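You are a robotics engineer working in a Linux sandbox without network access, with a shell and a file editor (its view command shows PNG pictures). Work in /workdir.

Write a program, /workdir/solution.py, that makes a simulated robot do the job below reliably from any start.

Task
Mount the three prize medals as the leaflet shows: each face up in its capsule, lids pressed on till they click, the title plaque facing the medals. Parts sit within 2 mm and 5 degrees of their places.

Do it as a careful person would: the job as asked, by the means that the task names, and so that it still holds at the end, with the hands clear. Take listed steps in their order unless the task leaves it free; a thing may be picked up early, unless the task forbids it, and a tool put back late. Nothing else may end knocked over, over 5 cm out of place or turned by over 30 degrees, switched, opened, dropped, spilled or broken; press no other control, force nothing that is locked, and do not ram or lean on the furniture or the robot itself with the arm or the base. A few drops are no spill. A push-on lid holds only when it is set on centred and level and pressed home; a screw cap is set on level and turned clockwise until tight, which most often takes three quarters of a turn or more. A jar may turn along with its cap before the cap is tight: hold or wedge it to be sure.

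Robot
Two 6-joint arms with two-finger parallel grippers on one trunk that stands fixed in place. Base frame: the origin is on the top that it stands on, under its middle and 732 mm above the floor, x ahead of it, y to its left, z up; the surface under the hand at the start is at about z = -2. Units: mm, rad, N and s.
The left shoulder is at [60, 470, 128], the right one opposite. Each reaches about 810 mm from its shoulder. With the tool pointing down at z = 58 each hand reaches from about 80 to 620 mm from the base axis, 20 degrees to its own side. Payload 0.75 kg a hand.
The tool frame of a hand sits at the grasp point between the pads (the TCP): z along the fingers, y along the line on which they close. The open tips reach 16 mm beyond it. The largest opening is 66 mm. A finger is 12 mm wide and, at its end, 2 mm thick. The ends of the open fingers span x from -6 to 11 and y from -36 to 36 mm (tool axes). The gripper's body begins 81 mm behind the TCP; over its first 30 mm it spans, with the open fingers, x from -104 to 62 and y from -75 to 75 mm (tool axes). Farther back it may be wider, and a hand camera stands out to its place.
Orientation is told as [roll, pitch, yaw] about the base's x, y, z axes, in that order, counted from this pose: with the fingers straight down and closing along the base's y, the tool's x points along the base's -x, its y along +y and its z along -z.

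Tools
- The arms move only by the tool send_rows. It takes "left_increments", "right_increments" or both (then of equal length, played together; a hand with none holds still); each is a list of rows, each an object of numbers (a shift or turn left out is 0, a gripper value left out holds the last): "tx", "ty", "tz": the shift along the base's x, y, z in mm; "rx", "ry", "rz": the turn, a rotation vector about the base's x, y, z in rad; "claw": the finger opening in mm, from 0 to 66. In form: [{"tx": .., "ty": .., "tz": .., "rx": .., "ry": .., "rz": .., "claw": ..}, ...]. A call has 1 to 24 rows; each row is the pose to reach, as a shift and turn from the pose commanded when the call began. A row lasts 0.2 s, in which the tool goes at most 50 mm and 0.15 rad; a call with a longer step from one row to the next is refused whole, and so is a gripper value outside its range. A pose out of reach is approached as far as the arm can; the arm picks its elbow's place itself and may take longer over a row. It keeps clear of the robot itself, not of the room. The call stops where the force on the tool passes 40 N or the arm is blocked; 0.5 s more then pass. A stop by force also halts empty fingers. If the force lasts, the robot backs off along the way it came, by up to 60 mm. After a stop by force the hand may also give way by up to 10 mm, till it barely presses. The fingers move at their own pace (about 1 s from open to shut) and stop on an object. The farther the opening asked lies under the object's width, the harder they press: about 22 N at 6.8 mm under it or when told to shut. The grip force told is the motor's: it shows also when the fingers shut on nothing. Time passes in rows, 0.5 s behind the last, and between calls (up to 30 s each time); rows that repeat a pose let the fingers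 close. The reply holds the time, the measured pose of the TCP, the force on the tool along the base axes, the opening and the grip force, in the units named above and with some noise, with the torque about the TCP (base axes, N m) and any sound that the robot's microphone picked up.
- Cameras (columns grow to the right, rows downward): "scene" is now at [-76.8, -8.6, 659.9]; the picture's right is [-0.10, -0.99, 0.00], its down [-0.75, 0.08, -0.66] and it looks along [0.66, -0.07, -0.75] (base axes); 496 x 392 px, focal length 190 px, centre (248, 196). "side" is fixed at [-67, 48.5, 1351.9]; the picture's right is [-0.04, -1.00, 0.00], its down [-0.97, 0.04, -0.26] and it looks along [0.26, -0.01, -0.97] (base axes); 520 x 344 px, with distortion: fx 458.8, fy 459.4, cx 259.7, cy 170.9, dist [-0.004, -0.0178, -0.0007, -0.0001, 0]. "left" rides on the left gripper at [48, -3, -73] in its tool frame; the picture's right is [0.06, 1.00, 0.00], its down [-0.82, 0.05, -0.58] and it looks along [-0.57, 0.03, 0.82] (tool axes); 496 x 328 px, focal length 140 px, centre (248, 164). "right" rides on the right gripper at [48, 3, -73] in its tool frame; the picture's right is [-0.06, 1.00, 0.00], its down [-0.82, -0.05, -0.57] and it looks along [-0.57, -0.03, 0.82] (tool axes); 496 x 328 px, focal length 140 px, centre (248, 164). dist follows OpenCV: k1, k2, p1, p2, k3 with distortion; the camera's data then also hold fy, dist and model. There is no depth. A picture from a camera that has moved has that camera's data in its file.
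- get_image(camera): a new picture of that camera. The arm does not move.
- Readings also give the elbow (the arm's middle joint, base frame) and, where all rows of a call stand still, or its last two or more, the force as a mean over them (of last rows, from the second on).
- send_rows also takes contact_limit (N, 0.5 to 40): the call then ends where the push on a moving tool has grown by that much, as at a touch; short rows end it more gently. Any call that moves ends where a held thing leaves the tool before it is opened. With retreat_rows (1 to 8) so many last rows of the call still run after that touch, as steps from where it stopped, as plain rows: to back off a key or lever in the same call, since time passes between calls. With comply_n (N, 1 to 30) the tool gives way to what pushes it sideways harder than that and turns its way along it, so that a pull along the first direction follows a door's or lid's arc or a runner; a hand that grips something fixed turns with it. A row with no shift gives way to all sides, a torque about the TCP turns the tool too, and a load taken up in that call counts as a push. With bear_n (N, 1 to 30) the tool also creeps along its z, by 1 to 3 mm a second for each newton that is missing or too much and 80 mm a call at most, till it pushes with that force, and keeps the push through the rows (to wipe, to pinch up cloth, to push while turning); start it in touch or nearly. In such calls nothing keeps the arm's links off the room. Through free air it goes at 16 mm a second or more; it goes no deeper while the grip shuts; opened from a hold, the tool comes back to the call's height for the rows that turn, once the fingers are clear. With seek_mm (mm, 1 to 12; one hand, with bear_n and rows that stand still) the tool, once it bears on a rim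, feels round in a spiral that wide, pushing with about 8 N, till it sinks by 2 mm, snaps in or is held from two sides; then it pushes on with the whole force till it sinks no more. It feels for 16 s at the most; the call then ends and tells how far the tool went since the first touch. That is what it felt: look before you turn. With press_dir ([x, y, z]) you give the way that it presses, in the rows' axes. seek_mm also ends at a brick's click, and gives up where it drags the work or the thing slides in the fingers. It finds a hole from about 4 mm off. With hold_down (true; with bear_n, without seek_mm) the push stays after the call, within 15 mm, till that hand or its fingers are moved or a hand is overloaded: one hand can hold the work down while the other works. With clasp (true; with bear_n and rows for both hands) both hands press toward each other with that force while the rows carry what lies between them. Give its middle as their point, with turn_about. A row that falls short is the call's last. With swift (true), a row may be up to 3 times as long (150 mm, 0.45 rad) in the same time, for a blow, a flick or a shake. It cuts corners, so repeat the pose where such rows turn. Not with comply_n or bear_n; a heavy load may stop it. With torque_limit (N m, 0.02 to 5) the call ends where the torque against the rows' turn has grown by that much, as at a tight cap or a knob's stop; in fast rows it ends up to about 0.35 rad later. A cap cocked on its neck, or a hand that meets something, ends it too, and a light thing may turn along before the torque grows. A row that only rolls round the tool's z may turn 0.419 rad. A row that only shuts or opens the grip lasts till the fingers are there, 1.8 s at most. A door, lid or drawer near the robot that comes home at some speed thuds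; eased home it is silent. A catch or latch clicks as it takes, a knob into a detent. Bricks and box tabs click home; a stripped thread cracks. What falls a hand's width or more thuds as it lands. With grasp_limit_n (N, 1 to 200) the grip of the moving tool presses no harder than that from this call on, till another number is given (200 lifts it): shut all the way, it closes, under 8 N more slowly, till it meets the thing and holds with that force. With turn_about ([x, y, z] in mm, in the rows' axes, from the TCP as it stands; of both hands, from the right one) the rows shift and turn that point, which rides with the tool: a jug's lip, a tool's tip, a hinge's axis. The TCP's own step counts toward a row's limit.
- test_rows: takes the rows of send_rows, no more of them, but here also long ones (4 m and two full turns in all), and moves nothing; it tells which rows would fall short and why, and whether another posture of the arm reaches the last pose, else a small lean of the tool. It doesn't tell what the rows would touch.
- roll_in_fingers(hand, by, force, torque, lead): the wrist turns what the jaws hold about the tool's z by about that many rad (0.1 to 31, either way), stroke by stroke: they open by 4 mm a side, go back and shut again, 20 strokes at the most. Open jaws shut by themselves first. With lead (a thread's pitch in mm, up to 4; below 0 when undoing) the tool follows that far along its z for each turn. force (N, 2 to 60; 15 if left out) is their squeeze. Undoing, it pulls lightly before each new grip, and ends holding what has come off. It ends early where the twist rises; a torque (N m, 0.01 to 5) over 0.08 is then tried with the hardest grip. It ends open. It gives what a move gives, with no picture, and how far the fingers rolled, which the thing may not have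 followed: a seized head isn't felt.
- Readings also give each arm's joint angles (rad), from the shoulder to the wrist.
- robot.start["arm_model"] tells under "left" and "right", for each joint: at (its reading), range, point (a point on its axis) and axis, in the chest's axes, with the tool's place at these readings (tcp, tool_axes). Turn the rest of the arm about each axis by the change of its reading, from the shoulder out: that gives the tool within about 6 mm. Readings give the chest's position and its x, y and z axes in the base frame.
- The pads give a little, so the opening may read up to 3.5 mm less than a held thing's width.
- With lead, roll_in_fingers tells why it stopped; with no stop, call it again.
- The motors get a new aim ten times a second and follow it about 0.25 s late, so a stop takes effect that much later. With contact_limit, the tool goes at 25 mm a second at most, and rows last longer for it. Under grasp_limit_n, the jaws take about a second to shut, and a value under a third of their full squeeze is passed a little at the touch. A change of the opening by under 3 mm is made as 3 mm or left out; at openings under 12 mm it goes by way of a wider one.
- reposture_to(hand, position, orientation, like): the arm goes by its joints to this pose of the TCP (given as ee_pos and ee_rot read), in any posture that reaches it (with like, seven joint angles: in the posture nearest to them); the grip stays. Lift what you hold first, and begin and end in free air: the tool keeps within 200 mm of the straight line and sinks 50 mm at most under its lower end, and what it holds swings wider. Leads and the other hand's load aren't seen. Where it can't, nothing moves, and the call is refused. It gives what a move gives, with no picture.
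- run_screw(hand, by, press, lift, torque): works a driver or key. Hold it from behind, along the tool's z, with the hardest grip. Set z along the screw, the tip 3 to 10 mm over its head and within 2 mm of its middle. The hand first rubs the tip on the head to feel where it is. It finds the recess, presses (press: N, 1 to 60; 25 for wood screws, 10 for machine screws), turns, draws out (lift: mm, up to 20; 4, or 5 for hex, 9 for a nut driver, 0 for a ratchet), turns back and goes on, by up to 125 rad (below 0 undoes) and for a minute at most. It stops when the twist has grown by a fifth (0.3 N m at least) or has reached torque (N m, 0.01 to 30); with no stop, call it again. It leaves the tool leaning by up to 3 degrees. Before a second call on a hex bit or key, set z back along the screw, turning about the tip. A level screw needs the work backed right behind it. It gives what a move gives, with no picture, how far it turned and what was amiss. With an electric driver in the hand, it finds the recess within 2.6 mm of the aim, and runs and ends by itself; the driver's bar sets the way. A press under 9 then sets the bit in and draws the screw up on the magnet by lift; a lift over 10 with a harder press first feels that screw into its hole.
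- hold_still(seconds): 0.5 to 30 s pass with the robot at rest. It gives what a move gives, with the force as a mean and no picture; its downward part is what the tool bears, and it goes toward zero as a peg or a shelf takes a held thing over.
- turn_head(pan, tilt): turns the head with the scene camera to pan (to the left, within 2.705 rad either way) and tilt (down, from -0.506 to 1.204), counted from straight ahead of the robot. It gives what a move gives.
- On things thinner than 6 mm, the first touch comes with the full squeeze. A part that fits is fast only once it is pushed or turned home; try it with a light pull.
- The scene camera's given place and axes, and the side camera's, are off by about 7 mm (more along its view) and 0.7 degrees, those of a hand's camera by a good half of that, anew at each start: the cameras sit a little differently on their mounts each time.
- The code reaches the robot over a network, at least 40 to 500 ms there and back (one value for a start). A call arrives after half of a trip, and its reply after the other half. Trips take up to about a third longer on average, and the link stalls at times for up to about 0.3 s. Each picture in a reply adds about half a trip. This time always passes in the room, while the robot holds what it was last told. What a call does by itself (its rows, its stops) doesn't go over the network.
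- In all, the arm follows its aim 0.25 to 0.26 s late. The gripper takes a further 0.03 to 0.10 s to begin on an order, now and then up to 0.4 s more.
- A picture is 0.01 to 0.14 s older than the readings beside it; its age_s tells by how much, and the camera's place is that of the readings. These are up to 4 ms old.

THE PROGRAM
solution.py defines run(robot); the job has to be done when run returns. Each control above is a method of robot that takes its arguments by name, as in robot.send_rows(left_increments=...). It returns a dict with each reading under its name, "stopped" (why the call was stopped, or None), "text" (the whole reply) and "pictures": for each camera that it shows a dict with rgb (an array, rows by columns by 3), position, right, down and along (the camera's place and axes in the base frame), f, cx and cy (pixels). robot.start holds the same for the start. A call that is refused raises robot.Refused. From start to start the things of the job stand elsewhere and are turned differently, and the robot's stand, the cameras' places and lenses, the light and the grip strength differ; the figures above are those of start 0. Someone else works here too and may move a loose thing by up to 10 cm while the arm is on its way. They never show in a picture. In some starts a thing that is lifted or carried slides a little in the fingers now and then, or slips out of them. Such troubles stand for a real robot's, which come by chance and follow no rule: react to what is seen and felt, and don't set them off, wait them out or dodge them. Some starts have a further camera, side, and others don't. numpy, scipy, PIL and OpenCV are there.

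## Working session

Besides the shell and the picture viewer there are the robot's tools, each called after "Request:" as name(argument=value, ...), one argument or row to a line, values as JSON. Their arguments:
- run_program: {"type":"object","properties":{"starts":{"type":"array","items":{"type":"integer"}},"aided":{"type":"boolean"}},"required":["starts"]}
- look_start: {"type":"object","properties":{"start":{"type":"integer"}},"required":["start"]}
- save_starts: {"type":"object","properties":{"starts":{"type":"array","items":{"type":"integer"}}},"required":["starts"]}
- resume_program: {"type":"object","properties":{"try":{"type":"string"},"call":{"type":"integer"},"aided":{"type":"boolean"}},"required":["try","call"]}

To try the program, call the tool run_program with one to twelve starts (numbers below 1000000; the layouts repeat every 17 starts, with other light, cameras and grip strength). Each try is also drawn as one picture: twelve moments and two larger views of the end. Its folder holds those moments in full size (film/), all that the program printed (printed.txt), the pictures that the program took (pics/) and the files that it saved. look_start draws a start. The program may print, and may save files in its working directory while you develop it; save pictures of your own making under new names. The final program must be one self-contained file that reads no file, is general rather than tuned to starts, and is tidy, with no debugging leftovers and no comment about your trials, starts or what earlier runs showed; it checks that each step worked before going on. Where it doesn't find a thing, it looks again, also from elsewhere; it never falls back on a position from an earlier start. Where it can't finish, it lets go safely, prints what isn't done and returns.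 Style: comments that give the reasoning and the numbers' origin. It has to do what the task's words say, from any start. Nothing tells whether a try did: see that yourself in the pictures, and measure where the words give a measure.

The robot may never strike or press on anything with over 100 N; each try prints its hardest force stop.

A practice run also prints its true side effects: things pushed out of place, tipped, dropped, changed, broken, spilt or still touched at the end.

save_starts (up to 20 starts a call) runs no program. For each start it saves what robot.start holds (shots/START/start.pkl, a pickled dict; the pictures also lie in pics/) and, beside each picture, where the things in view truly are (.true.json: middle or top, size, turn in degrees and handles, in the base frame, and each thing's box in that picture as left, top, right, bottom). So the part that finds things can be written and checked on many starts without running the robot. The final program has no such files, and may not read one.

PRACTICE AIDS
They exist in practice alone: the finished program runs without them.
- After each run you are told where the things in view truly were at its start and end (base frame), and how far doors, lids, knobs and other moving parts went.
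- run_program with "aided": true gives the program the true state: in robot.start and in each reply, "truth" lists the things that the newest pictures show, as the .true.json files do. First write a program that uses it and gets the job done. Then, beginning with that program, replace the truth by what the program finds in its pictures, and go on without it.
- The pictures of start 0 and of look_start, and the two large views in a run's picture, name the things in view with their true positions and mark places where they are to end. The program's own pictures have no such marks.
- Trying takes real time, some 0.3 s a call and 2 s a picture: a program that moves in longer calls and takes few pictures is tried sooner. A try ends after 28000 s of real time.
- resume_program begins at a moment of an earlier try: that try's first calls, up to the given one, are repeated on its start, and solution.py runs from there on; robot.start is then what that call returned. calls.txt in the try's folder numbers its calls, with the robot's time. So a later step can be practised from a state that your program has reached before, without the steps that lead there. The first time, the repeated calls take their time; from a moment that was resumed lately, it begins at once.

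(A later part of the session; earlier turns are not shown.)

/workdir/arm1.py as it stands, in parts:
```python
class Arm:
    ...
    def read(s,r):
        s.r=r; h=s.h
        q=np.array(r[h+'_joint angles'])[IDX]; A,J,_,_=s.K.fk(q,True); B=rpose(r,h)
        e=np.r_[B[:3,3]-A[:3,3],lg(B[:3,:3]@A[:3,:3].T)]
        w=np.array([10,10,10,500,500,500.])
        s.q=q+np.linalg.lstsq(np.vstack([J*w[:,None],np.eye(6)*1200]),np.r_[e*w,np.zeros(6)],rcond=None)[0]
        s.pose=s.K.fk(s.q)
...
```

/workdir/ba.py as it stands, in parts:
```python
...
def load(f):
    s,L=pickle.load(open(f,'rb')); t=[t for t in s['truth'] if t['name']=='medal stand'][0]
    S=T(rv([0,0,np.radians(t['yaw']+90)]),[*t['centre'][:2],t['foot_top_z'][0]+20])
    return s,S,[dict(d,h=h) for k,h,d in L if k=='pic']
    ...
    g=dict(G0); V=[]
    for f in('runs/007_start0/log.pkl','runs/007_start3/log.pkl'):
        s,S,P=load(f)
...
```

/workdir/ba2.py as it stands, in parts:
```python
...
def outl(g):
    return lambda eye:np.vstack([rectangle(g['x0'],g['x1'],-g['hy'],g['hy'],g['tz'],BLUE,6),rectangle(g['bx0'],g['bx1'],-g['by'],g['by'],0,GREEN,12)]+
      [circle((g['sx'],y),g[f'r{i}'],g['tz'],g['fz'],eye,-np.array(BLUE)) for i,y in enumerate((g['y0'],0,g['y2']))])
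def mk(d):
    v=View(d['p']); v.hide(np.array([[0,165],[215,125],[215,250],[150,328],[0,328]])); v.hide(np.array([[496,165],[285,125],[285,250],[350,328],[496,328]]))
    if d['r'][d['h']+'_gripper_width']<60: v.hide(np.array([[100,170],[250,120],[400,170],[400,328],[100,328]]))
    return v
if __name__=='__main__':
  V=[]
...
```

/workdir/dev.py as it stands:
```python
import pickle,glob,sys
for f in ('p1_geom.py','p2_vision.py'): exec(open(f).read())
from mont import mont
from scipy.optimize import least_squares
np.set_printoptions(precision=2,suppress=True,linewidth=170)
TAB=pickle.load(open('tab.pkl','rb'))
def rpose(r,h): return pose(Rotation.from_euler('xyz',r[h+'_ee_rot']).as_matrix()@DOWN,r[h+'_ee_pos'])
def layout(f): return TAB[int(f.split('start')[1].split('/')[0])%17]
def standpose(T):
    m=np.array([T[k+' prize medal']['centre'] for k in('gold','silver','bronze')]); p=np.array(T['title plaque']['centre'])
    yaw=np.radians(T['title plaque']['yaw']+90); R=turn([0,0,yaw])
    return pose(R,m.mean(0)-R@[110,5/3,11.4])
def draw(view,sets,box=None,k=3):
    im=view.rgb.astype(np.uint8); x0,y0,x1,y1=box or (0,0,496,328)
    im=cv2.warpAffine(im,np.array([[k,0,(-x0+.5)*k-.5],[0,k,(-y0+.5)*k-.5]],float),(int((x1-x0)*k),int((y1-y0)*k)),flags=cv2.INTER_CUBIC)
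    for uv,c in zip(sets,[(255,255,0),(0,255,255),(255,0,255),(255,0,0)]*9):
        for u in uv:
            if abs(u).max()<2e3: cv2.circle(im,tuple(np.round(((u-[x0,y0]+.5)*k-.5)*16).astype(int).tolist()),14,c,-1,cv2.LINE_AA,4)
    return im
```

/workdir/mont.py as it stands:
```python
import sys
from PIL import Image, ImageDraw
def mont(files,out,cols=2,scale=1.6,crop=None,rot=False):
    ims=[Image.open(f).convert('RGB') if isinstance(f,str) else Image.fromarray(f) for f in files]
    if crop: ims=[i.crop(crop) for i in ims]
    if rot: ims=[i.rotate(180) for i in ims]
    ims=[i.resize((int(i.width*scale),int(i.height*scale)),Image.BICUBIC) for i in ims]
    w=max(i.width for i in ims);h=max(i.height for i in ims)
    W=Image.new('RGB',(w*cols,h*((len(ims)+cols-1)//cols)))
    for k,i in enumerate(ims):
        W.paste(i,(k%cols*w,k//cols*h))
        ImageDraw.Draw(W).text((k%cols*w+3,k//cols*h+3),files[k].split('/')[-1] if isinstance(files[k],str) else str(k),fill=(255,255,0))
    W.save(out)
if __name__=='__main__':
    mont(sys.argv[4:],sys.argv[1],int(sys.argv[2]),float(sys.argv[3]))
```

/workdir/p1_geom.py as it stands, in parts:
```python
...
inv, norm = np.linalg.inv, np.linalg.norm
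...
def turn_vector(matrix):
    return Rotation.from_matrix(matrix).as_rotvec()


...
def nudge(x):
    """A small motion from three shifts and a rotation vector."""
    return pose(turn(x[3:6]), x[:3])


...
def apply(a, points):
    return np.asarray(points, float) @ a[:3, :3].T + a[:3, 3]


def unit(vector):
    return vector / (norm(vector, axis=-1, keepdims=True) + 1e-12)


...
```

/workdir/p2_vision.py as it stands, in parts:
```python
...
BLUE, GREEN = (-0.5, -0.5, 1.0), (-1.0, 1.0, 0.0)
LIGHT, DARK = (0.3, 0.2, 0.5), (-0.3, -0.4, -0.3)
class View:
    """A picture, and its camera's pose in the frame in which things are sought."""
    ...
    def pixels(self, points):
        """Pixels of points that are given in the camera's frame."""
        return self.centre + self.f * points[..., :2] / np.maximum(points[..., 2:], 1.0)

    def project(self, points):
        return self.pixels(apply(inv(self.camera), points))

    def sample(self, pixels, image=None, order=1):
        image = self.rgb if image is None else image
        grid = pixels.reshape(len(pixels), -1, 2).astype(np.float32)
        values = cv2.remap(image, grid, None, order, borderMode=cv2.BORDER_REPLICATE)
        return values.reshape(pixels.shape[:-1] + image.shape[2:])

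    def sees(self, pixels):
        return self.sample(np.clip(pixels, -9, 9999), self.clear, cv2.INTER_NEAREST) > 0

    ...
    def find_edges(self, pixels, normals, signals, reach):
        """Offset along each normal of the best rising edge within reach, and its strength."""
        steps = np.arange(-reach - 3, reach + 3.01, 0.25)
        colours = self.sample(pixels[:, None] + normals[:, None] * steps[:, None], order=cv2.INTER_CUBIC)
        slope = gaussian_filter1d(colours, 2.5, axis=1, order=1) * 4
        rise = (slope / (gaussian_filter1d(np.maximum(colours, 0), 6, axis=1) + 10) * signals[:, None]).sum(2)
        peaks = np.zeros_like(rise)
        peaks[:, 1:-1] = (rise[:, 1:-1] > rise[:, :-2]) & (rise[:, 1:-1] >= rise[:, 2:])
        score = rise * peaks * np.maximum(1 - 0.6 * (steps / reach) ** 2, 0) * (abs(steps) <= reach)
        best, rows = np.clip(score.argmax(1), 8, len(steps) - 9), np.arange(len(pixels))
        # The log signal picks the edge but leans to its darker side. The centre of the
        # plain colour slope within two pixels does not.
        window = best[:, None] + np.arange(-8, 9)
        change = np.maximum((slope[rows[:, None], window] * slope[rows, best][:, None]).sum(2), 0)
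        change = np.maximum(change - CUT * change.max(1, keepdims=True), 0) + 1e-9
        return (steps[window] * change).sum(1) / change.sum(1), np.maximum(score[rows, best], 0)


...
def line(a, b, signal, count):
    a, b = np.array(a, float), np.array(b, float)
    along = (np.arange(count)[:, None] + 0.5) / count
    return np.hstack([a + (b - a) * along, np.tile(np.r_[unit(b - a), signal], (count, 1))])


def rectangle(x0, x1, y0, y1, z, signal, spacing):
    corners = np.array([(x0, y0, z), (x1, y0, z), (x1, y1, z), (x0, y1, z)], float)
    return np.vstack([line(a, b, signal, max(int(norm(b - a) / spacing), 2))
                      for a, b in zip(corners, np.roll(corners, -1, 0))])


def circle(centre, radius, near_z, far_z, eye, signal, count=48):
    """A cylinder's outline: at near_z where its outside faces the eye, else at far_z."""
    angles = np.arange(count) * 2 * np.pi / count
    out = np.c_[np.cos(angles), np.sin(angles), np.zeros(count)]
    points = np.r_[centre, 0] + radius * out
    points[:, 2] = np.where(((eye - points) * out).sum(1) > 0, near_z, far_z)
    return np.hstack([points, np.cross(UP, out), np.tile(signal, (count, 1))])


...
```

```bash
cd /workdir && cat > t.py <<'E'
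sys_argv=None
import sys; sys.argv=['x','0.3']
src=open('ba2.py').read(); exec(src[:src.index("if __name__")])
g,V,MO=pickle.load(open('ba2.pkl','rb'))
U=[d for d in V if d['F'][0]>120 and d['F'][1]>.6]
names=['f near?','f','f','f','b','b','b','b','s0','s1','s2']
import collections
for f in sorted({d['f'] for d in U}):
  for h in ('left','right'):
    R=collections.defaultdict(list)
    for d in U:
        if d['f']!=f or d['h']!=h: continue
        v=mk(d); C=d['C']; v.camera=C; rows=outl(g)(C[:3,3]); px=v.project(rows[:,:3]); ok=v.sees(px)&(apply(inv(C),rows[:,:3])[:,2]>15)
        t=unit(v.project(rows[:,:3]+.1*rows[:,3:6])-px); nn=np.c_[t[:,1],-t[:,0]]
        off,st=v.find_edges(px[ok],nn[ok],rows[ok,6:],2)
        for r,o,s in zip(rows[ok],off,st):
            if s<.03: continue
            if r[2]==0: k='b'+str(np.round(r[3:5]).astype(int))
            elif r[8]>0: k='f'+str(np.round(r[3:5]).astype(int))
            else: k='s'+('top' if r[2]>20 else 'bot')
            R[k].append(o)
    print(f[5:16],h,' '.join('%s %.2f/%.2f'%(k,np.median(R[k]),np.median(abs(R[k]-np.median(R[k])))) for k in sorted(R)))
d=[d for d in U if '007_start0' in d['f']][8]; v=mk(d); v.camera=d['C']; rows=outl(g)(d['C'][:3,3])
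d2=[d for d in U if '009_start1/' in d['f'] and d['tag']=='stand'][1]; v2=mk(d2); v2.camera=d2['C']; rows2=outl(g)(d2['C'][:3,3])
mont([draw(v,[v.project(rows[:,:3])],(60,0,440,170),4),draw(v2,[v2.project(rows2[:,:3])],(110,0,490,170),4)],'v/a.png',1,1)
E
python3 t.py
```

```text
007_start0/ left b[ 0 -1] 0.21/0.23 b[-1  0] 0.01/0.14 b[0 1] 0.18/0.09 b[1 0] 0.47/0.16 f[ 0 -1] 0.05/0.19 f[-1  0] 0.64/0.38 f[0 1] 0.11/0.09 f[1 0] 0.10/0.16 sbot 0.05/0.26 stop -0.24/0.29
007_start0/ right b[ 0 -1] 0.22/0.29 b[-1  0] 0.12/0.13 b[0 1] 0.18/0.09 b[1 0] 0.24/0.18 f[ 0 -1] 0.00/0.17 f[-1  0] 0.24/0.13 f[0 1] 0.12/0.14 f[1 0] 0.08/0.22 sbot 0.14/0.22 stop -0.16/0.30
007_start3/ left b[ 0 -1] 0.00/0.35 b[-1  0] 0.32/0.14 b[0 1] 0.10/0.13 b[1 0] 0.37/0.14 f[ 0 -1] 0.01/0.14 f[-1  0] 0.38/0.18 f[0 1] 0.06/0.19 f[1 0] 0.12/0.16 sbot 0.13/0.22 stop -0.12/0.21
007_start3/ right b[ 0 -1] -0.09/0.29 b[-1  0] 0.27/0.39 b[0 1] 0.07/0.12 b[1 0] 0.15/0.13 f[ 0 -1] 0.01/0.18 f[-1  0] 0.38/0.21 f[0 1] 0.15/0.11 f[1 0] 0.32/0.15 sbot 0.12/0.23 stop -0.14/0.22
009_start1/ left b[ 0 -1] 0.02/0.22 b[-1  0] 0.40/0.28 b[0 1] 0.10/0.11 b[1 0] -0.14/0.22 f[ 0 -1] 0.07/0.25 f[-1  0] -0.56/0.65 f[0 1] 0.05/0.23 f[1 0] 0.07/0.41 sbot 0.11/0.31 stop -0.20/0.28
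009_start1/ right b[ 0 -1] 0.16/0.18 b[-1  0] -0.16/0.32 b[0 1] 0.11/0.14 b[1 0] 0.26/0.43 f[ 0 -1] -0.01/0.34 f[-1  0] 0.02/0.22 f[0 1] 0.10/0.11 f[1 0] -0.02/0.34 sbot 0.14/0.38 stop -0.21/0.38
009_start15 left b[ 0 -1] 0.15/0.11 b[-1  0] 0.27/0.38 b[0 1] 0.09/0.18 b[1 0] -1.14/0.23 f[ 0 -1] -0.00/0.23 f[-1  0] -0.23/0.66 f[0 1] 0.07/0.15 f[1 0] 0.06/0.15 sbot 0.12/0.29 stop -0.17/0.35
009_start15 right b[ 0 -1] 0.08/0.16 b[-1  0] -0.22/0.09 b[0 1] 0.13/0.09 b[1 0] 0.06/0.32 f[ 0 -1] 0.23/0.19 f[-1  0] -0.04/0.27 f[0 1] 0.18/0.17 f[1 0] 0.19/0.34 sbot 0.09/0.24 stop -0.35/0.44
009_start9/ left b[ 0 -1] 0.15/0.12 b[-1  0] 0.45/0.55 b[0 1] 0.06/0.15 f[ 0 -1] 0.02/0.18 f[-1  0] -0.13/0.39 f[0 1] 0.09/0.11 f[1 0] -0.11/0.16 sbot 0.14/0.25 stop -0.15/0.27
009_start9/ right b[ 0 -1] 0.02/0.18 b[-1  0] -1.42/0.08 b[0 1] 0.16/0.13 b[1 0] 0.11/0.40 f[ 0 -1] 0.13/0.27 f[-1  0] 0.01/0.10 f[0 1] 0.15/0.16 f[1 0] 0.06/0.32 sbot 0.07/0.31 stop -0.19/0.35
```

View /workdir/v/a.png

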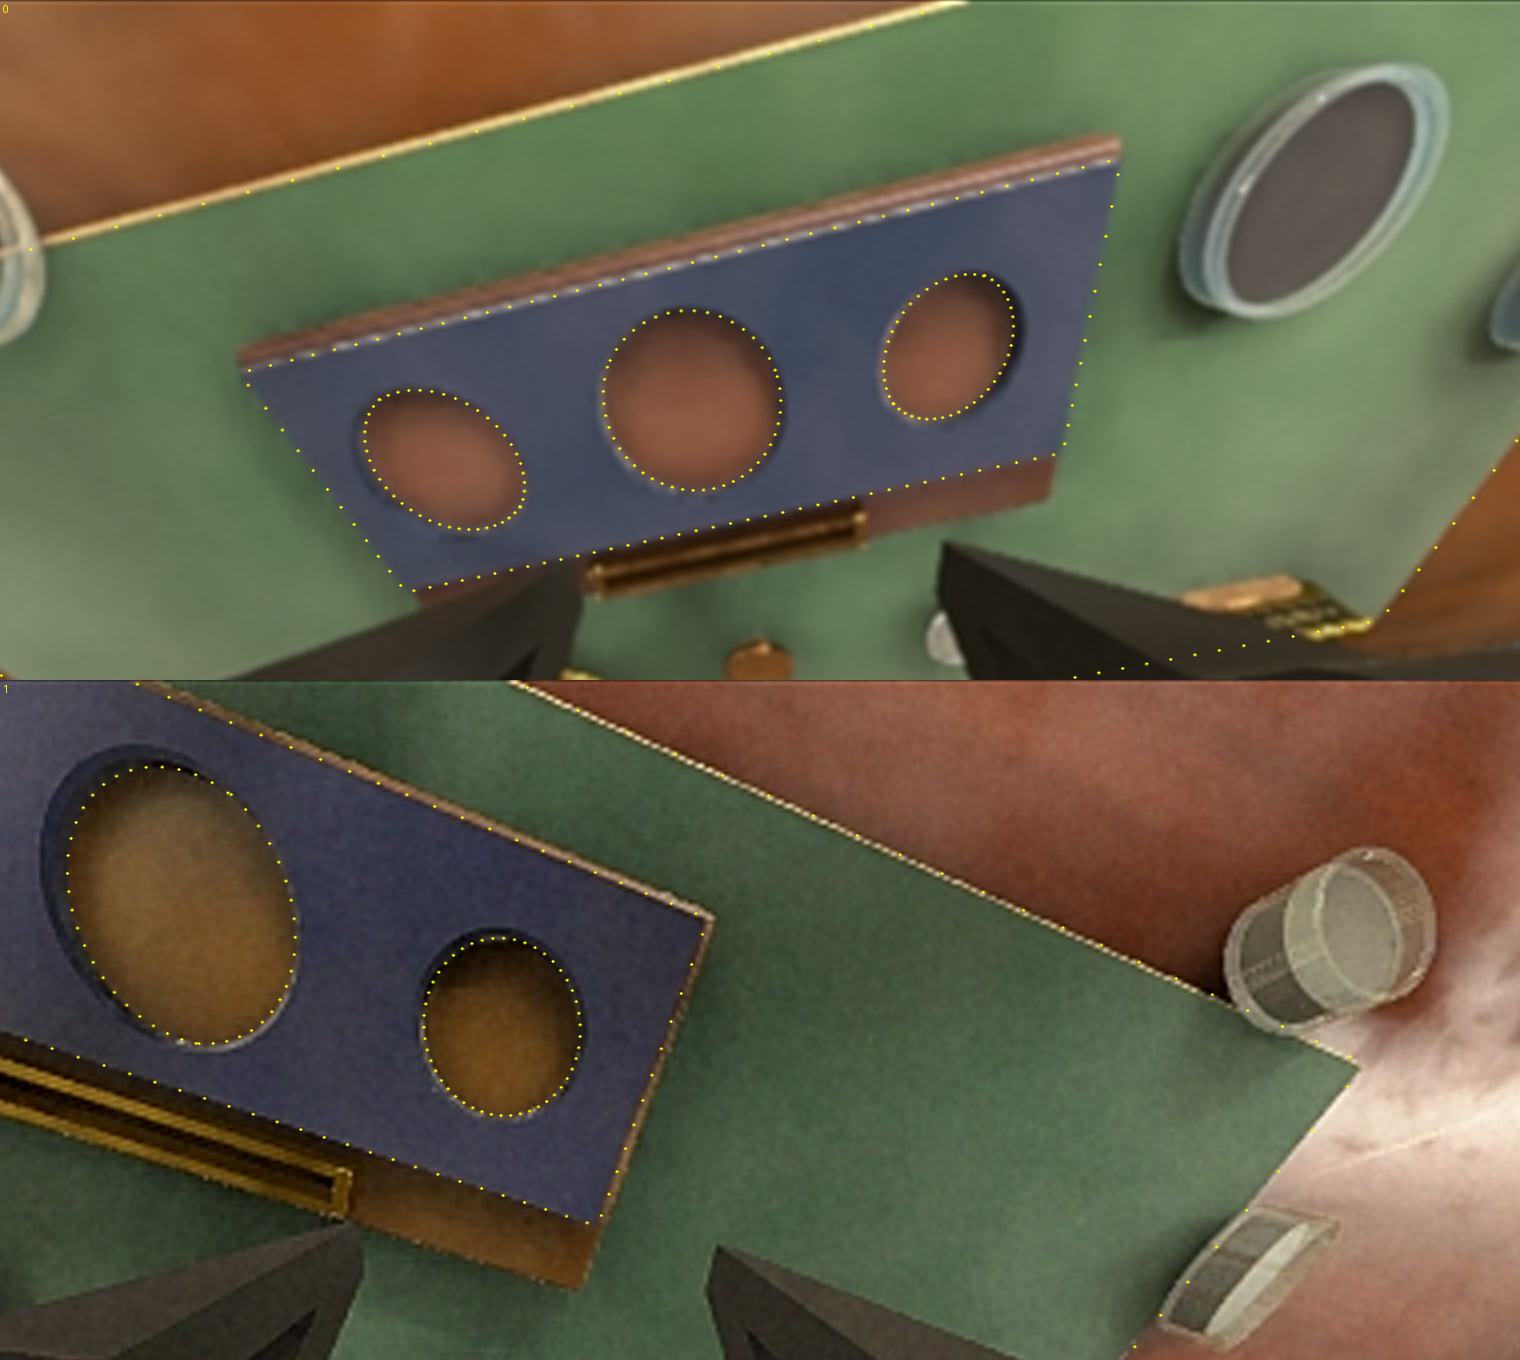

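```bash
cd /workdir && python3 - <<'E'
s=open('p2_vision.py').read()
a=s.index("def rectangle"); b=s.index("def circle")
s=s[:a]+'''def rectangle(x0, x1, y0, y1, near_z, far_z, eye, signal, counts):
    """A block's outline: at near_z where its side faces the eye, else at far_z."""
    corners = np.array([(x0, y0, 0), (x1, y0, 0), (x1, y1, 0), (x0, y1, 0)], float)
    rows = np.vstack([line(a, b, signal, count)
                      for a, b, count in zip(corners, np.roll(corners, -1, 0), counts * 2)])
    rows[:, 2] = np.where(((eye - rows[:, :3]) * np.cross(rows[:, 3:6], UP)).sum(1) > 0, near_z, far_z)
    return rows


'''+s[b:]
open('p2_vision.py','w').write(s)
s=open('ba2.py').read()
s=s.replace("g['tz'],BLUE,6)","g['ez'],g['tz'],eye,BLUE,(12,38))").replace("0,GREEN,12)","0,0,eye,GREEN,(20,50))").replace("tz=20,","tz=20,ez=15,")
open('ba2.py','w').write(s)
E
(python3 ba2.py 0.2 > o1.txt &  python3 ba2.py 0.6 > o2.txt; wait); cat o1.txt o2.txt; sed -i "s/^d=\[d for d in U if '007_start0.*//; s/^d2=.*//; s/^mont.*//" t.py; python3 t.py
```

```text
177 105
{'hy': 114.5, 'x0': -46.3, 'x1': 27.32, 'sx': -10.4, 'y0': 76.02, 'y2': -78.0, 'r0': 19.6, 'r1': 26.55, 'r2': 23.12, 'fz': 18.25, 'tz': 23.38, 'ez': 18.81, 'bx0': -80.32, 'bx1': 170.27, 'by': 311.88} 0.19573122883323216
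007_start0/ left 15 rms 0.90 [-0.22  0.82 -0.43 -0.86  1.62  3.71] [-1.34 -1.33  4.48] +- [0.42 0.37 0.57] scale -0.0011+-0.0025
007_start0/ right 24 rms 0.91 [-0.33  0.75 -0.56 -0.47  1.85  3.76] [-0.62  0.57 -3.77] +- [0.43 0.29 0.54] scale -0.0027+-0.0016
007_start3/ left 15 rms 0.79 [ 0.26  0.53 -0.25 -2.13  1.59  4.25] [-0.99 -4.31 -9.76] +- [0.49 0.38 0.6 ] scale -0.0014+-0.0025
007_start3/ right 24 rms 0.72 [ 0.09  0.44 -0.33 -1.6   1.45 -2.07] [  3.36  -1.43 -12.24] +- [0.47 0.36 0.61] scale -0.0015+-0.0017
009_start1/ left 6 rms 1.14 [ 0.1   0.03  0.17 -0.49 -0.08 -1.84] [ 1.44  0.18 -8.12] +- [0.58 1.   1.58] scale 0.0027+-0.0019
009_start1/ right 7 rms 1.27 [-1.35 -0.34  0.17  4.19 -0.03 -1.46] [-0.11  4.47  5.71] +- [0.53 1.06 1.65] scale 0.0050+-0.0016
009_start15 left 4 rms 0.67 [-0.01 -0.1  -0.41 -0.37  0.63 -0.19] [-1.9  -1.14  6.52] +- [0.96 1.23 2.66] scale 0.0027+-0.0029
009_start15 right 3 rms 0.61 [ 0.97  0.04  0.41 -0.82 -1.81  1.55] [-3.47  1.95 -1.73] +- [1.95 1.52 3.33] scale -0.0030+-0.0048
009_start9/ left 4 rms 0.91 [-0.94 -0.08 -1.23 -0.06  4.56  1.12] [-0.12 -4.24 -0.03] +- [0.87 1.22 2.58] scale -0.0005+-0.0030
009_start9/ right 3 rms 0.91 [-0.64 -0.59  0.02  1.03  2.58  1.45] [-2.82  8.09  4.63] +- [1.85 1.53 3.39] scale -0.0044+-0.0049
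177 105
{'hy': 114.45, 'x0': -46.33, 'x1': 27.28, 'sx': -10.4, 'y0': 76.0, 'y2': -78.0, 'r0': 19.64, 'r1': 26.61, 'r2': 23.16, 'fz': 17.98, 'tz': 23.28, 'ez': 18.5, 'bx0': -80.29, 'bx1': 170.11, 'by': 311.65} 0.1939400394825173
007_start0/ left 15 rms 0.88 [-0.22  0.84 -0.47 -0.85  1.68  3.67] [-1.35 -1.32  4.53] +- [0.42 0.37 0.57] scale -0.0014+-0.0025
007_start0/ right 24 rms 0.91 [-0.33  0.75 -0.59 -0.46  1.87  3.74] [-0.6   0.58 -3.72] +- [0.43 0.29 0.55] scale -0.0024+-0.0016
007_start3/ left 15 rms 0.78 [ 0.24  0.52 -0.23 -2.12  1.6   4.18] [-0.99 -4.29 -9.9 ] +- [0.49 0.38 0.59] scale -0.0009+-0.0025
007_start3/ right 24 rms 0.71 [ 0.07  0.42 -0.33 -1.56  1.48 -2.13] [  3.39  -1.44 -12.35] +- [0.47 0.36 0.61] scale -0.0010+-0.0017
009_start1/ left 6 rms 0.91 [ 0.1   0.12  0.02 -0.37  0.12 -1.86] [ 1.34  0.13 -7.59] +- [0.58 1.   1.58] scale 0.0005+-0.0018
009_start1/ right 7 rms 1.08 [-1.37 -0.18  0.26  4.32 -0.13 -1.6 ] [0.11 4.83 5.78] +- [0.52 1.06 1.64] scale 0.0024+-0.0015
009_start15 left 4 rms 0.62 [-0.02 -0.13 -0.42 -0.33  0.65 -0.12] [-2.09 -1.52  6.73] +- [0.96 1.23 2.66] scale 0.0021+-0.0029
009_start15 right 3 rms 0.57 [ 0.94  0.07  0.4  -0.79 -1.83  1.55] [-3.5   1.65 -1.97] +- [1.94 1.51 3.33] scale -0.0034+-0.0048
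009_start9/ left 4 rms 0.88 [-0.95 -0.12 -1.22 -0.02  4.57  1.18] [-0.43 -4.56  0.31] +- [0.87 1.2  2.56] scale -0.0022+-0.0029
009_start9/ right 3 rms 0.91 [-0.66 -0.68  0.02  1.06  2.66  1.47] [-2.54  7.92  5.08] +- [1.87 1.55 3.41] scale -0.0044+-0.0050
007_start0/ left b[ 0 -1] 0.37/0.28 b[-1  0] 0.11/0.26 b[0 1] 0.21/0.11 b[1 0] 0.47/0.14 f[ 0 -1] 0.17/0.19 f[-1  0] 0.59/0.28 f[0 1] 0.09/0.09 f[1 0] 0.15/0.19 sbot 0.10/0.26 stop -0.23/0.30
007_start0/ right b[ 0 -1] 0.27/0.35 b[-1  0] 0.16/0.13 b[0 1] 0.17/0.09 b[1 0] 0.37/0.18 f[ 0 -1] 0.10/0.14 f[-1  0] 0.37/0.16 f[0 1] 0.07/0.16 f[1 0] 0.13/0.22 sbot 0.17/0.23 stop -0.12/0.26
007_start3/ left b[ 0 -1] 0.23/0.25 b[-1  0] 0.33/0.15 b[0 1] 0.11/0.12 b[1 0] 0.41/0.18 f[ 0 -1] 0.13/0.13 f[-1  0] 0.40/0.18 f[0 1] 0.05/0.16 f[1 0] 0.17/0.16 sbot 0.20/0.21 stop -0.12/0.21
007_start3/ right b[ 0 -1] 0.17/0.13 b[-1  0] 0.24/0.14 b[0 1] 0.09/0.11 b[1 0] 0.37/0.13 f[ 0 -1] 0.11/0.17 f[-1  0] 0.41/0.12 f[0 1] 0.14/0.10 f[1 0] 0.36/0.15 sbot 0.16/0.23 stop -0.13/0.21
009_start1/ left b[ 0 -1] 0.17/0.14 b[-1  0] 0.64/0.24 b[0 1] 0.11/0.15 b[1 0] 0.08/0.10 f[ 0 -1] 0.11/0.24 f[-1  0] -0.10/0.30 f[0 1] 0.07/0.17 f[1 0] 0.14/0.35 sbot 0.13/0.29 stop -0.20/0.21
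009_start1/ right b[ 0 -1] 0.13/0.25 b[-1  0] -0.28/0.33 b[0 1] 0.14/0.15 b[1 0] 0.83/0.55 f[ 0 -1] 0.17/0.20 f[-1  0] 0.13/0.22 f[0 1] 0.07/0.14 f[1 0] 0.08/0.15 sbot 0.18/0.32 stop -0.28/0.25
009_start15 left b[ 0 -1] 0.21/0.15 b[-1  0] 0.38/0.33 b[0 1] 0.17/0.13 b[1 0] 0.22/0.48 f[ 0 -1] 0.17/0.27 f[-1  0] 0.19/0.28 f[0 1] 0.01/0.15 f[1 0] 0.24/0.18 sbot 0.16/0.26 stop -0.30/0.32
009_start15 right b[ 0 -1] -0.00/0.12 b[-1  0] 0.07/0.10 b[0 1] 0.22/0.09 b[1 0] 0.31/0.32 f[ 0 -1] 0.23/0.30 f[-1  0] 0.11/0.15 f[0 1] 0.15/0.15 f[1 0] 0.19/0.27 sbot 0.13/0.20 stop -0.29/0.44
009_start9/ left b[ 0 -1] 0.17/0.17 b[-1  0] 1.16/0.74 b[0 1] 0.17/0.11 f[ 0 -1] 0.11/0.18 f[-1  0] 0.11/0.13 f[0 1] 0.00/0.14 f[1 0] 0.14/0.20 sbot 0.16/0.22 stop -0.17/0.23
009_start9/ right b[ 0 -1] -0.04/0.19 b[-1  0] -0.27/0.11 b[0 1] 0.17/0.09 b[1 0] 0.33/0.52 f[ 0 -1] 0.04/0.24 f[-1  0] 0.23/0.15 f[0 1] 0.14/0.14 f[1 0] 0.33/0.20 sbot 0.13/0.27 stop -0.25/0.28
```

```bash
cd /workdir && cat > t.py <<'E'
exec(open('dev.py').read())
ims=[]
for f in sorted(glob.glob('runs/009*/log.pkl')):
    s,L=pickle.load(open(f,'rb'))
    for hh in ('left','right'):
        P=[d for k,h,d in L if k=='pic' and h==hh]
        for i in (0,3,4): ims.append(draw(View(P[i]['p']),[],(165,115,335,195),3))
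mont(ims,'v/a.png',3,1)
E
python3 t.py
```

```text
(no output)
```

View /workdir/v/a.png

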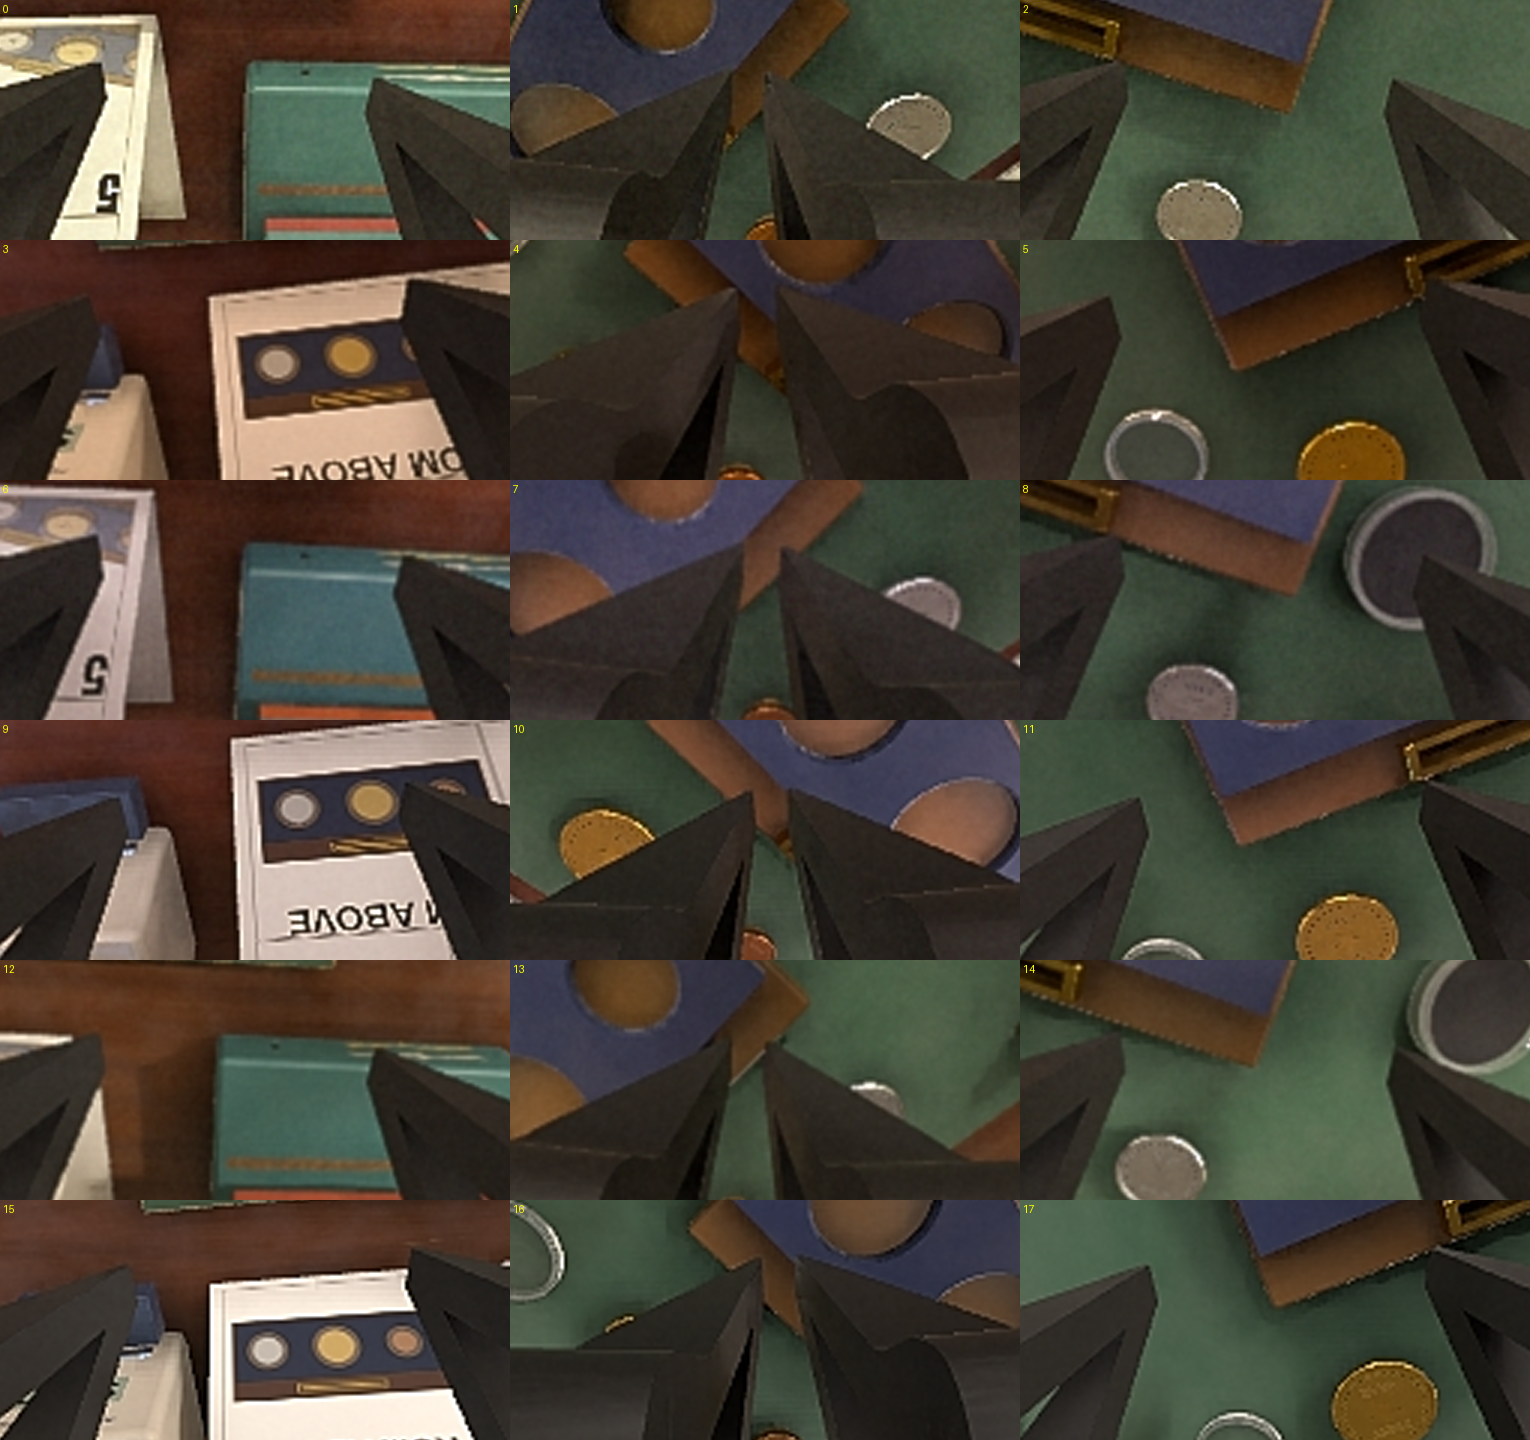

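```bash
cd /workdir && sed -i 's/change - CUT \* change/change - 0.4 * change/' p2_vision.py && cat > fing.py <<'E'
exec(open('dev.py').read())
g,V,MO=pickle.load(open('ba2.pkl','rb'))
m0=np.array([9,1,15,25,-1,0,-6,2,15.5,0,0,9.])
def fingers(m,w):
    rows=[]
    for s in(1,-1):
        P=lambda x,y,z:(x,s*(w/2+y),z)
        for a,b,n in((P(m[2],m[3],-10),P(m[0],m[1],14),14),(P(m[11]-1,m[9],m[8]),P(m[10]+1,m[9],m[8]),7),(P(m[4],m[5],14),P(m[6],m[7],-10),14)):
            rows.append(line(a,b,DARK,n) if s>0 else line(b,a,DARK,n))
    return np.vstack(rows)
def meas(v,M,m,w,reach):
    rows=fingers(m,w); T=inv(M); px=v.pixels(apply(T,rows[:,:3])); t=unit(v.pixels(apply(T,rows[:,:3]+.1*rows[:,3:6]))-px); n=np.c_[t[:,1],-t[:,0]]
    off,st=v.find_edges(px,n,rows[:,6:],reach); return px+n*off[:,None],n,st>.04
if __name__=='__main__':
  G={}
  for d in V:
    k=(d['f'],d['h']); d['v']=View(d['p']); d['w']=d['r'][d['h']+'_gripper_width']
    G.setdefault(k,[]).append(d)
  keys=[k for k in G if k in MO]
  for k in keys: G[k]=G[k][:12]
  X={k:np.zeros(6) for k in keys}; m=m0.copy()
  k=keys[0]; d=G[k][0]; v=d['v']
  for it,reach in enumerate((8,8,6,4,3,2,2)):
    D={k:[meas(d['v'],MO[k][0]@nudge(X[k]),m,d['w'],reach) for d in G[k]] for k in keys}
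    def res(z):
        o=[]
        for i,k in enumerate(keys):
            x=z[12+6*i:18+6*i]; T=inv(MO[k][0]@nudge(x)); cache={}
            for d,(tg,n,ok) in zip(G[k],D[k]):
                w=66 if d['w']>65 else round(d['w'])
                if w not in cache: cache[w]=d['v'].pixels(apply(T,fingers(z[:12],w)[:,:3]))
                o.append(((cache[w]-tg)*n).sum(1)[ok]/max(reach/3,.7))
        for i,k in enumerate(keys): o.append(z[12+6*i:18+6*i]/(MO[k][1]*(1 if '007' in k[0] else 3))*3/8)
        o.append((z[:12]-m0)/30); return np.concatenate(o)
    r=least_squares(res,np.r_[m,np.concatenate([X[k] for k in keys])],loss='cauchy',f_scale=.6,x_scale=[1]*12+[1,1,1,.01,.01,.01]*len(keys),max_nfev=8)
    m=r.x[:12]; X={k:r.x[12+6*i:18+6*i] for i,k in enumerate(keys)}; print(m,np.median(abs(r.fun)))
  ims=[]
  for k in keys:
    E=inv(MO[k][2])@MO[k][0]@nudge(X[k]); print(k[0][5:16],k[1],X[k][:3],X[k][3:]*57.3,'tot',E[:3,3],turn_vector(E[:3,:3])*57.3)
    if '009' in k[0]:
      for i in(2,4): d=G[k][i]; ims.append(draw(d['v'],[d['v'].pixels(apply(inv(MO[k][0]@nudge(X[k])),fingers(m,d['w'])[:,:3]))],(135,120,365,200),3))
  mont(ims[:8],'v/a.png',2,1); pickle.dump((m,{k:MO[k][0]@nudge(X[k]) for k in keys}),open('fing.pkl','wb'))
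E
time python3 fing.py
```

```text
[  9.29   1.03  11.12  23.58  -2.04   0.41 -10.05   2.67  16.07   0.02   0.03   9.01] 0.11525339587995515
[  8.89   0.73  14.56   8.45  -1.76  -0.14 -11.79   3.06  15.62  -0.04  -9.86  -8.15] 0.0607991131605167
[  9.04   0.09  13.5   12.72  -2.25   0.05 -11.91   3.01  13.16   0.88 -15.6  -11.28] 0.11721030505540757
[  8.49   2.17  13.32  13.35  -2.27   0.15 -10.87   2.58  15.62   2.26  37.29  -6.53] 0.1122754153938677
[  8.41   2.61  13.34  13.16  -2.04   0.06 -10.91   2.58  15.28   1.95 -11.26  64.64] 0.12438411439616737
[  8.32   2.64  13.46  12.56  -2.18   0.1  -10.91   2.57  13.08   0.85  16.51  51.87] 0.15974333444512395
[  8.33   2.94  13.48  12.72  -2.07   0.09 -10.95   2.61  13.19   0.83 -23.36   7.69] 0.15700565313816933
009_start9/ right [-6.59 -0.93 -0.42] [ 0.67  3.72 -3.27] tot [-9.41  7.18  4.16] [ 1.42  3.47 -3.38]
009_start9/ left [ 2.78  1.5  -5.51] [-0.15 -0.37  0.02] tot [ 2.62 -2.7  -5.55] [0.14 0.02 0.28]
009_start1/ right [ 0.35 -1.6   2.86] [-0.19 -0.18 -0.33] tot [0.24 2.84 8.55] [ 0.31 -0.25 -0.39]
009_start1/ left [ 1.36 -1.1   0.31] [-0.26 -0.04 -0.17] tot [ 2.8  -0.92 -7.81] [-0.42 -0.01 -0.14]
009_start15 right [ 1.15 -1.78  0.66] [-0.05 -0.56 -0.29] tot [-2.32  0.17 -1.08] [ 0.17 -0.56 -0.21]
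009_start15 left [ 1.46 -0.16 -1.87] [-0.2  -0.33 -0.51] tot [-0.45 -1.29  4.64] [-0.12 -0.13 -0.35]
007_start3/ right [ 0.69 -0.17 -0.13] [ 0.   -0.32  0.07] tot [  4.05  -1.6  -12.38] [-0.02  0.16  0.33]
007_start3/ left [-0.42 -0.18 -0.11] [0.03 0.47 0.08] tot [-1.41 -4.49 -9.87] [0.01 0.68 0.18]
007_start0/ right [-0.14  0.13 -0.25] [-0.05 -0.05 -0.28] tot [-0.76  0.71 -4.02] [-0.12 -0.38 -0.45]
007_start0/ left [-0.51  0.15  0.41] [-0.01  0.36 -0.07] tot [-1.85 -1.17  4.89] [-0.36  0.37 -0.11]
real	0m25.564s
user	0m29.264s
sys	0m0.426s
```

View /workdir/v/a.png

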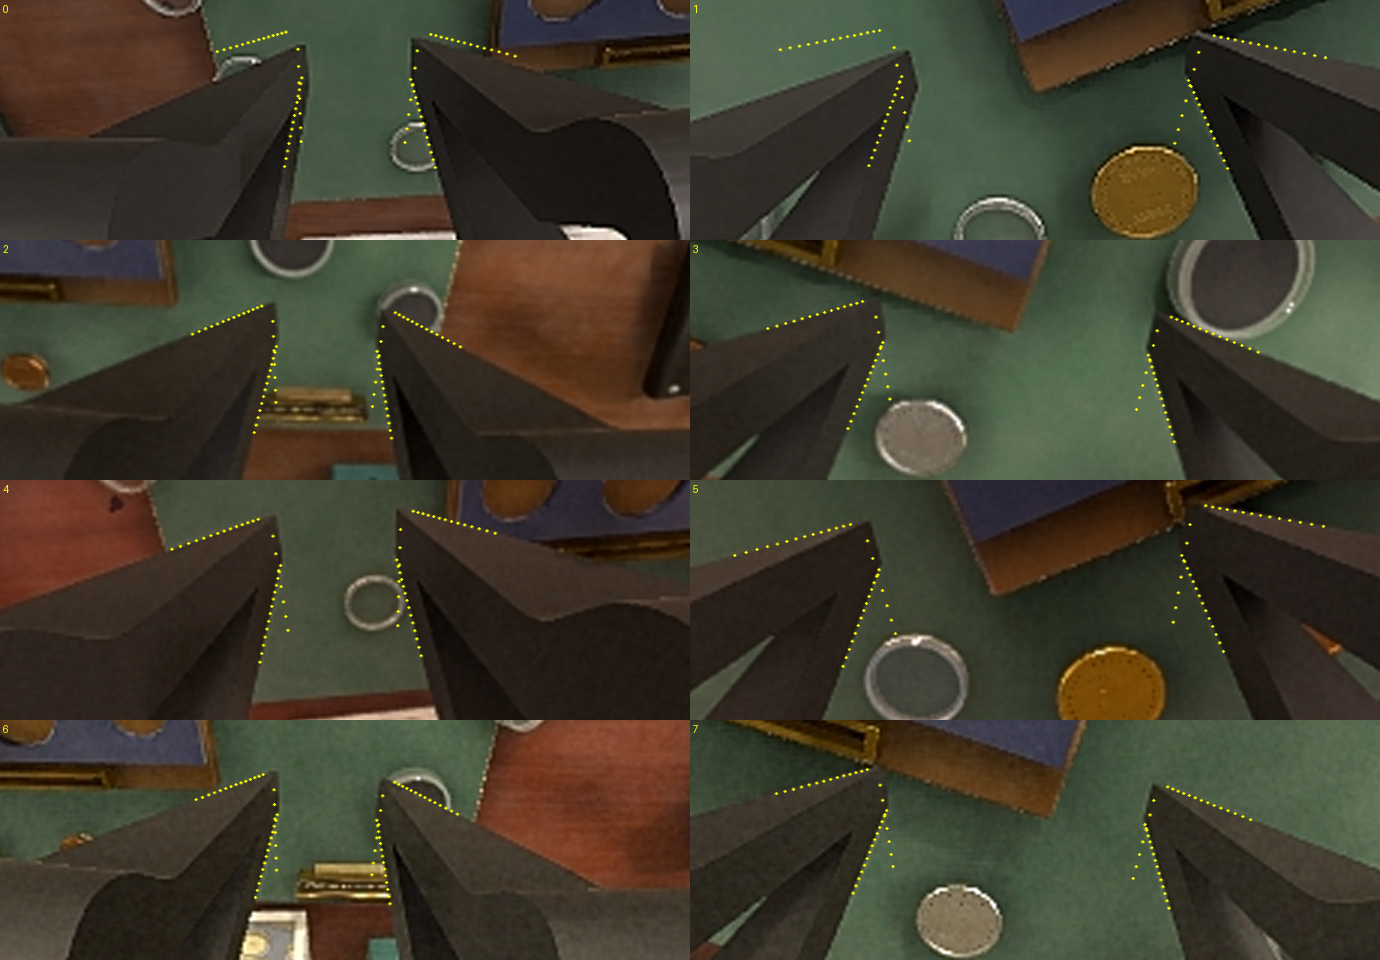

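```bash
cd /workdir && python3 - <<'E'
s=open('fing.py').read()
s=s.replace("(P(m[11]-1,m[9],m[8]),P(m[10]+1,m[9],m[8]),7)","(P(7.5,m[9]+m[10],m[8]),P(-1,m[9]-m[10],m[8]),7)")
s=s.replace("m0=np.array([9,1,15,25,-1,0,-6,2,15.5,0,0,9.])","m0=np.array([8.3,2,13.4,12.7,-2.1,0.1,-10.9,2.6,15.5,0,0,0.])")
s=s.replace("  k=keys[0]; d=G[k][0]; v=d['v']\n","""  for k in keys:
    W=[d for d in G[k] if d['w']>65]; v=W[0]['v']; im=np.mean([np.log(d['v'].rgb+10)@np.array(DARK) for d in W],0).astype(np.float32)
    M=MO[k][0]; rows=fingers(m,66); P=apply(inv(M),rows[:,:3]); px=v.pixels(P); t=unit(v.pixels(apply(inv(M),rows[:,:3]+.1*rows[:,3:6]))-px); n=np.c_[t[:,1],-t[:,0]]
    S=np.mgrid[-9:9.1:.75,-9:9.1:.75,-18:18.1:1.5].reshape(3,-1).T; px=v.pixels(P[None]-S[:,None])
    sc=np.clip(v.sample(px+n,im)-v.sample(px-n,im),-.1,.2).mean(1); X[k][:3]=S[sc.argmax()]; print(k,X[k][:3],sc.max())
""").replace("(8,8,6,4,3,2,2)","(3,3,2,2,2)")
open('fing.py','w').write(s)
E
time python3 fing.py
```

```text
('runs/009_start9/log.pkl', 'right') [-2.25 -3.75 -6.  ] 0.2
('runs/009_start9/log.pkl', 'left') [ 1.5  1.5 -4.5] 0.19991106
('runs/009_start1/log.pkl', 'right') [ 0.  -1.5  3. ] 0.19536877
('runs/009_start1/log.pkl', 'left') [ 1.5  -0.75  1.5 ] 0.2
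('runs/009_start15/log.pkl', 'right') [ 0.  -1.5  0. ] 0.2
('runs/009_start15/log.pkl', 'left') [ 0.75  0.   -1.5 ] 0.19590302
('runs/007_start3/log.pkl', 'right') [0. 0. 0.] 0.2
('runs/007_start3/log.pkl', 'left') [ 0.75  0.   -1.5 ] 0.18741317
('runs/007_start0/log.pkl', 'right') [-0.75  0.    0.  ] 0.2
('runs/007_start0/log.pkl', 'left') [0.  0.  1.5] 0.19401437
[  8.54   2.12  13.4   12.72  -2.17   0.07 -11.01   2.54  15.62  -0.06   0.02  -0.  ] 0.15425649305558092
[  8.39   2.8   13.51  12.73  -2.01   0.04 -10.95   2.59  15.62  -0.01   0.02   0.  ] 0.11059583004305625
[  8.44   2.7   13.52  12.62  -1.97   0.04 -10.89   2.57  15.53  -0.01   0.03  -0.  ] 0.1484007239722025
[  8.41   2.74  13.49  12.73  -1.99   0.05 -10.89   2.57  15.52  -0.01   0.03  -0.  ] 0.1477768273559258
[  8.42   2.74  13.51  12.65  -1.98   0.04 -10.88   2.57  15.52  -0.01   0.03  -0.  ] 0.14790389471372098
009_start9/ right [-1.61 -4.61 -6.83] [-0.54 -0.33  0.16] tot [-4.4   3.57 -2.26] [ 0.2  -0.61  0.02]
009_start9/ left [ 2.84  1.51 -5.5 ] [-0.16 -0.4   0.03] tot [ 2.68 -2.69 -5.55] [ 0.14 -0.01  0.29]
009_start1/ right [ 0.33 -1.55  2.98] [-0.09 -0.18 -0.36] tot [0.22 2.89 8.68] [ 0.41 -0.25 -0.43]
009_start1/ left [ 1.25 -1.03  0.47] [-0.18  0.02 -0.12] tot [ 2.69 -0.84 -7.65] [-0.34  0.05 -0.09]
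009_start15 right [ 1.37 -1.8   0.64] [-0.07 -0.69 -0.33] tot [-2.1   0.15 -1.1 ] [ 0.16 -0.69 -0.25]
009_start15 left [ 1.51 -0.12 -1.93] [-0.19 -0.36 -0.5 ] tot [-0.39 -1.25  4.59] [-0.11 -0.16 -0.34]
007_start3/ right [ 0.77 -0.11 -0.1 ] [ 0.04 -0.36  0.08] tot [  4.13  -1.54 -12.35] [0.02 0.12 0.34]
007_start3/ left [-0.43 -0.22 -0.12] [0.01 0.47 0.06] tot [-1.42 -4.53 -9.88] [-0.01  0.69  0.16]
007_start0/ right [-0.17  0.13 -0.34] [-0.07 -0.03 -0.27] tot [-0.79  0.7  -4.11] [-0.14 -0.37 -0.44]
007_start0/ left [-0.4   0.2   0.42] [ 0.03  0.31 -0.06] tot [-1.74 -1.13  4.9 ] [-0.32  0.31 -0.1 ]
real	0m16.119s
user	0m17.074s
sys	0m0.445s
```

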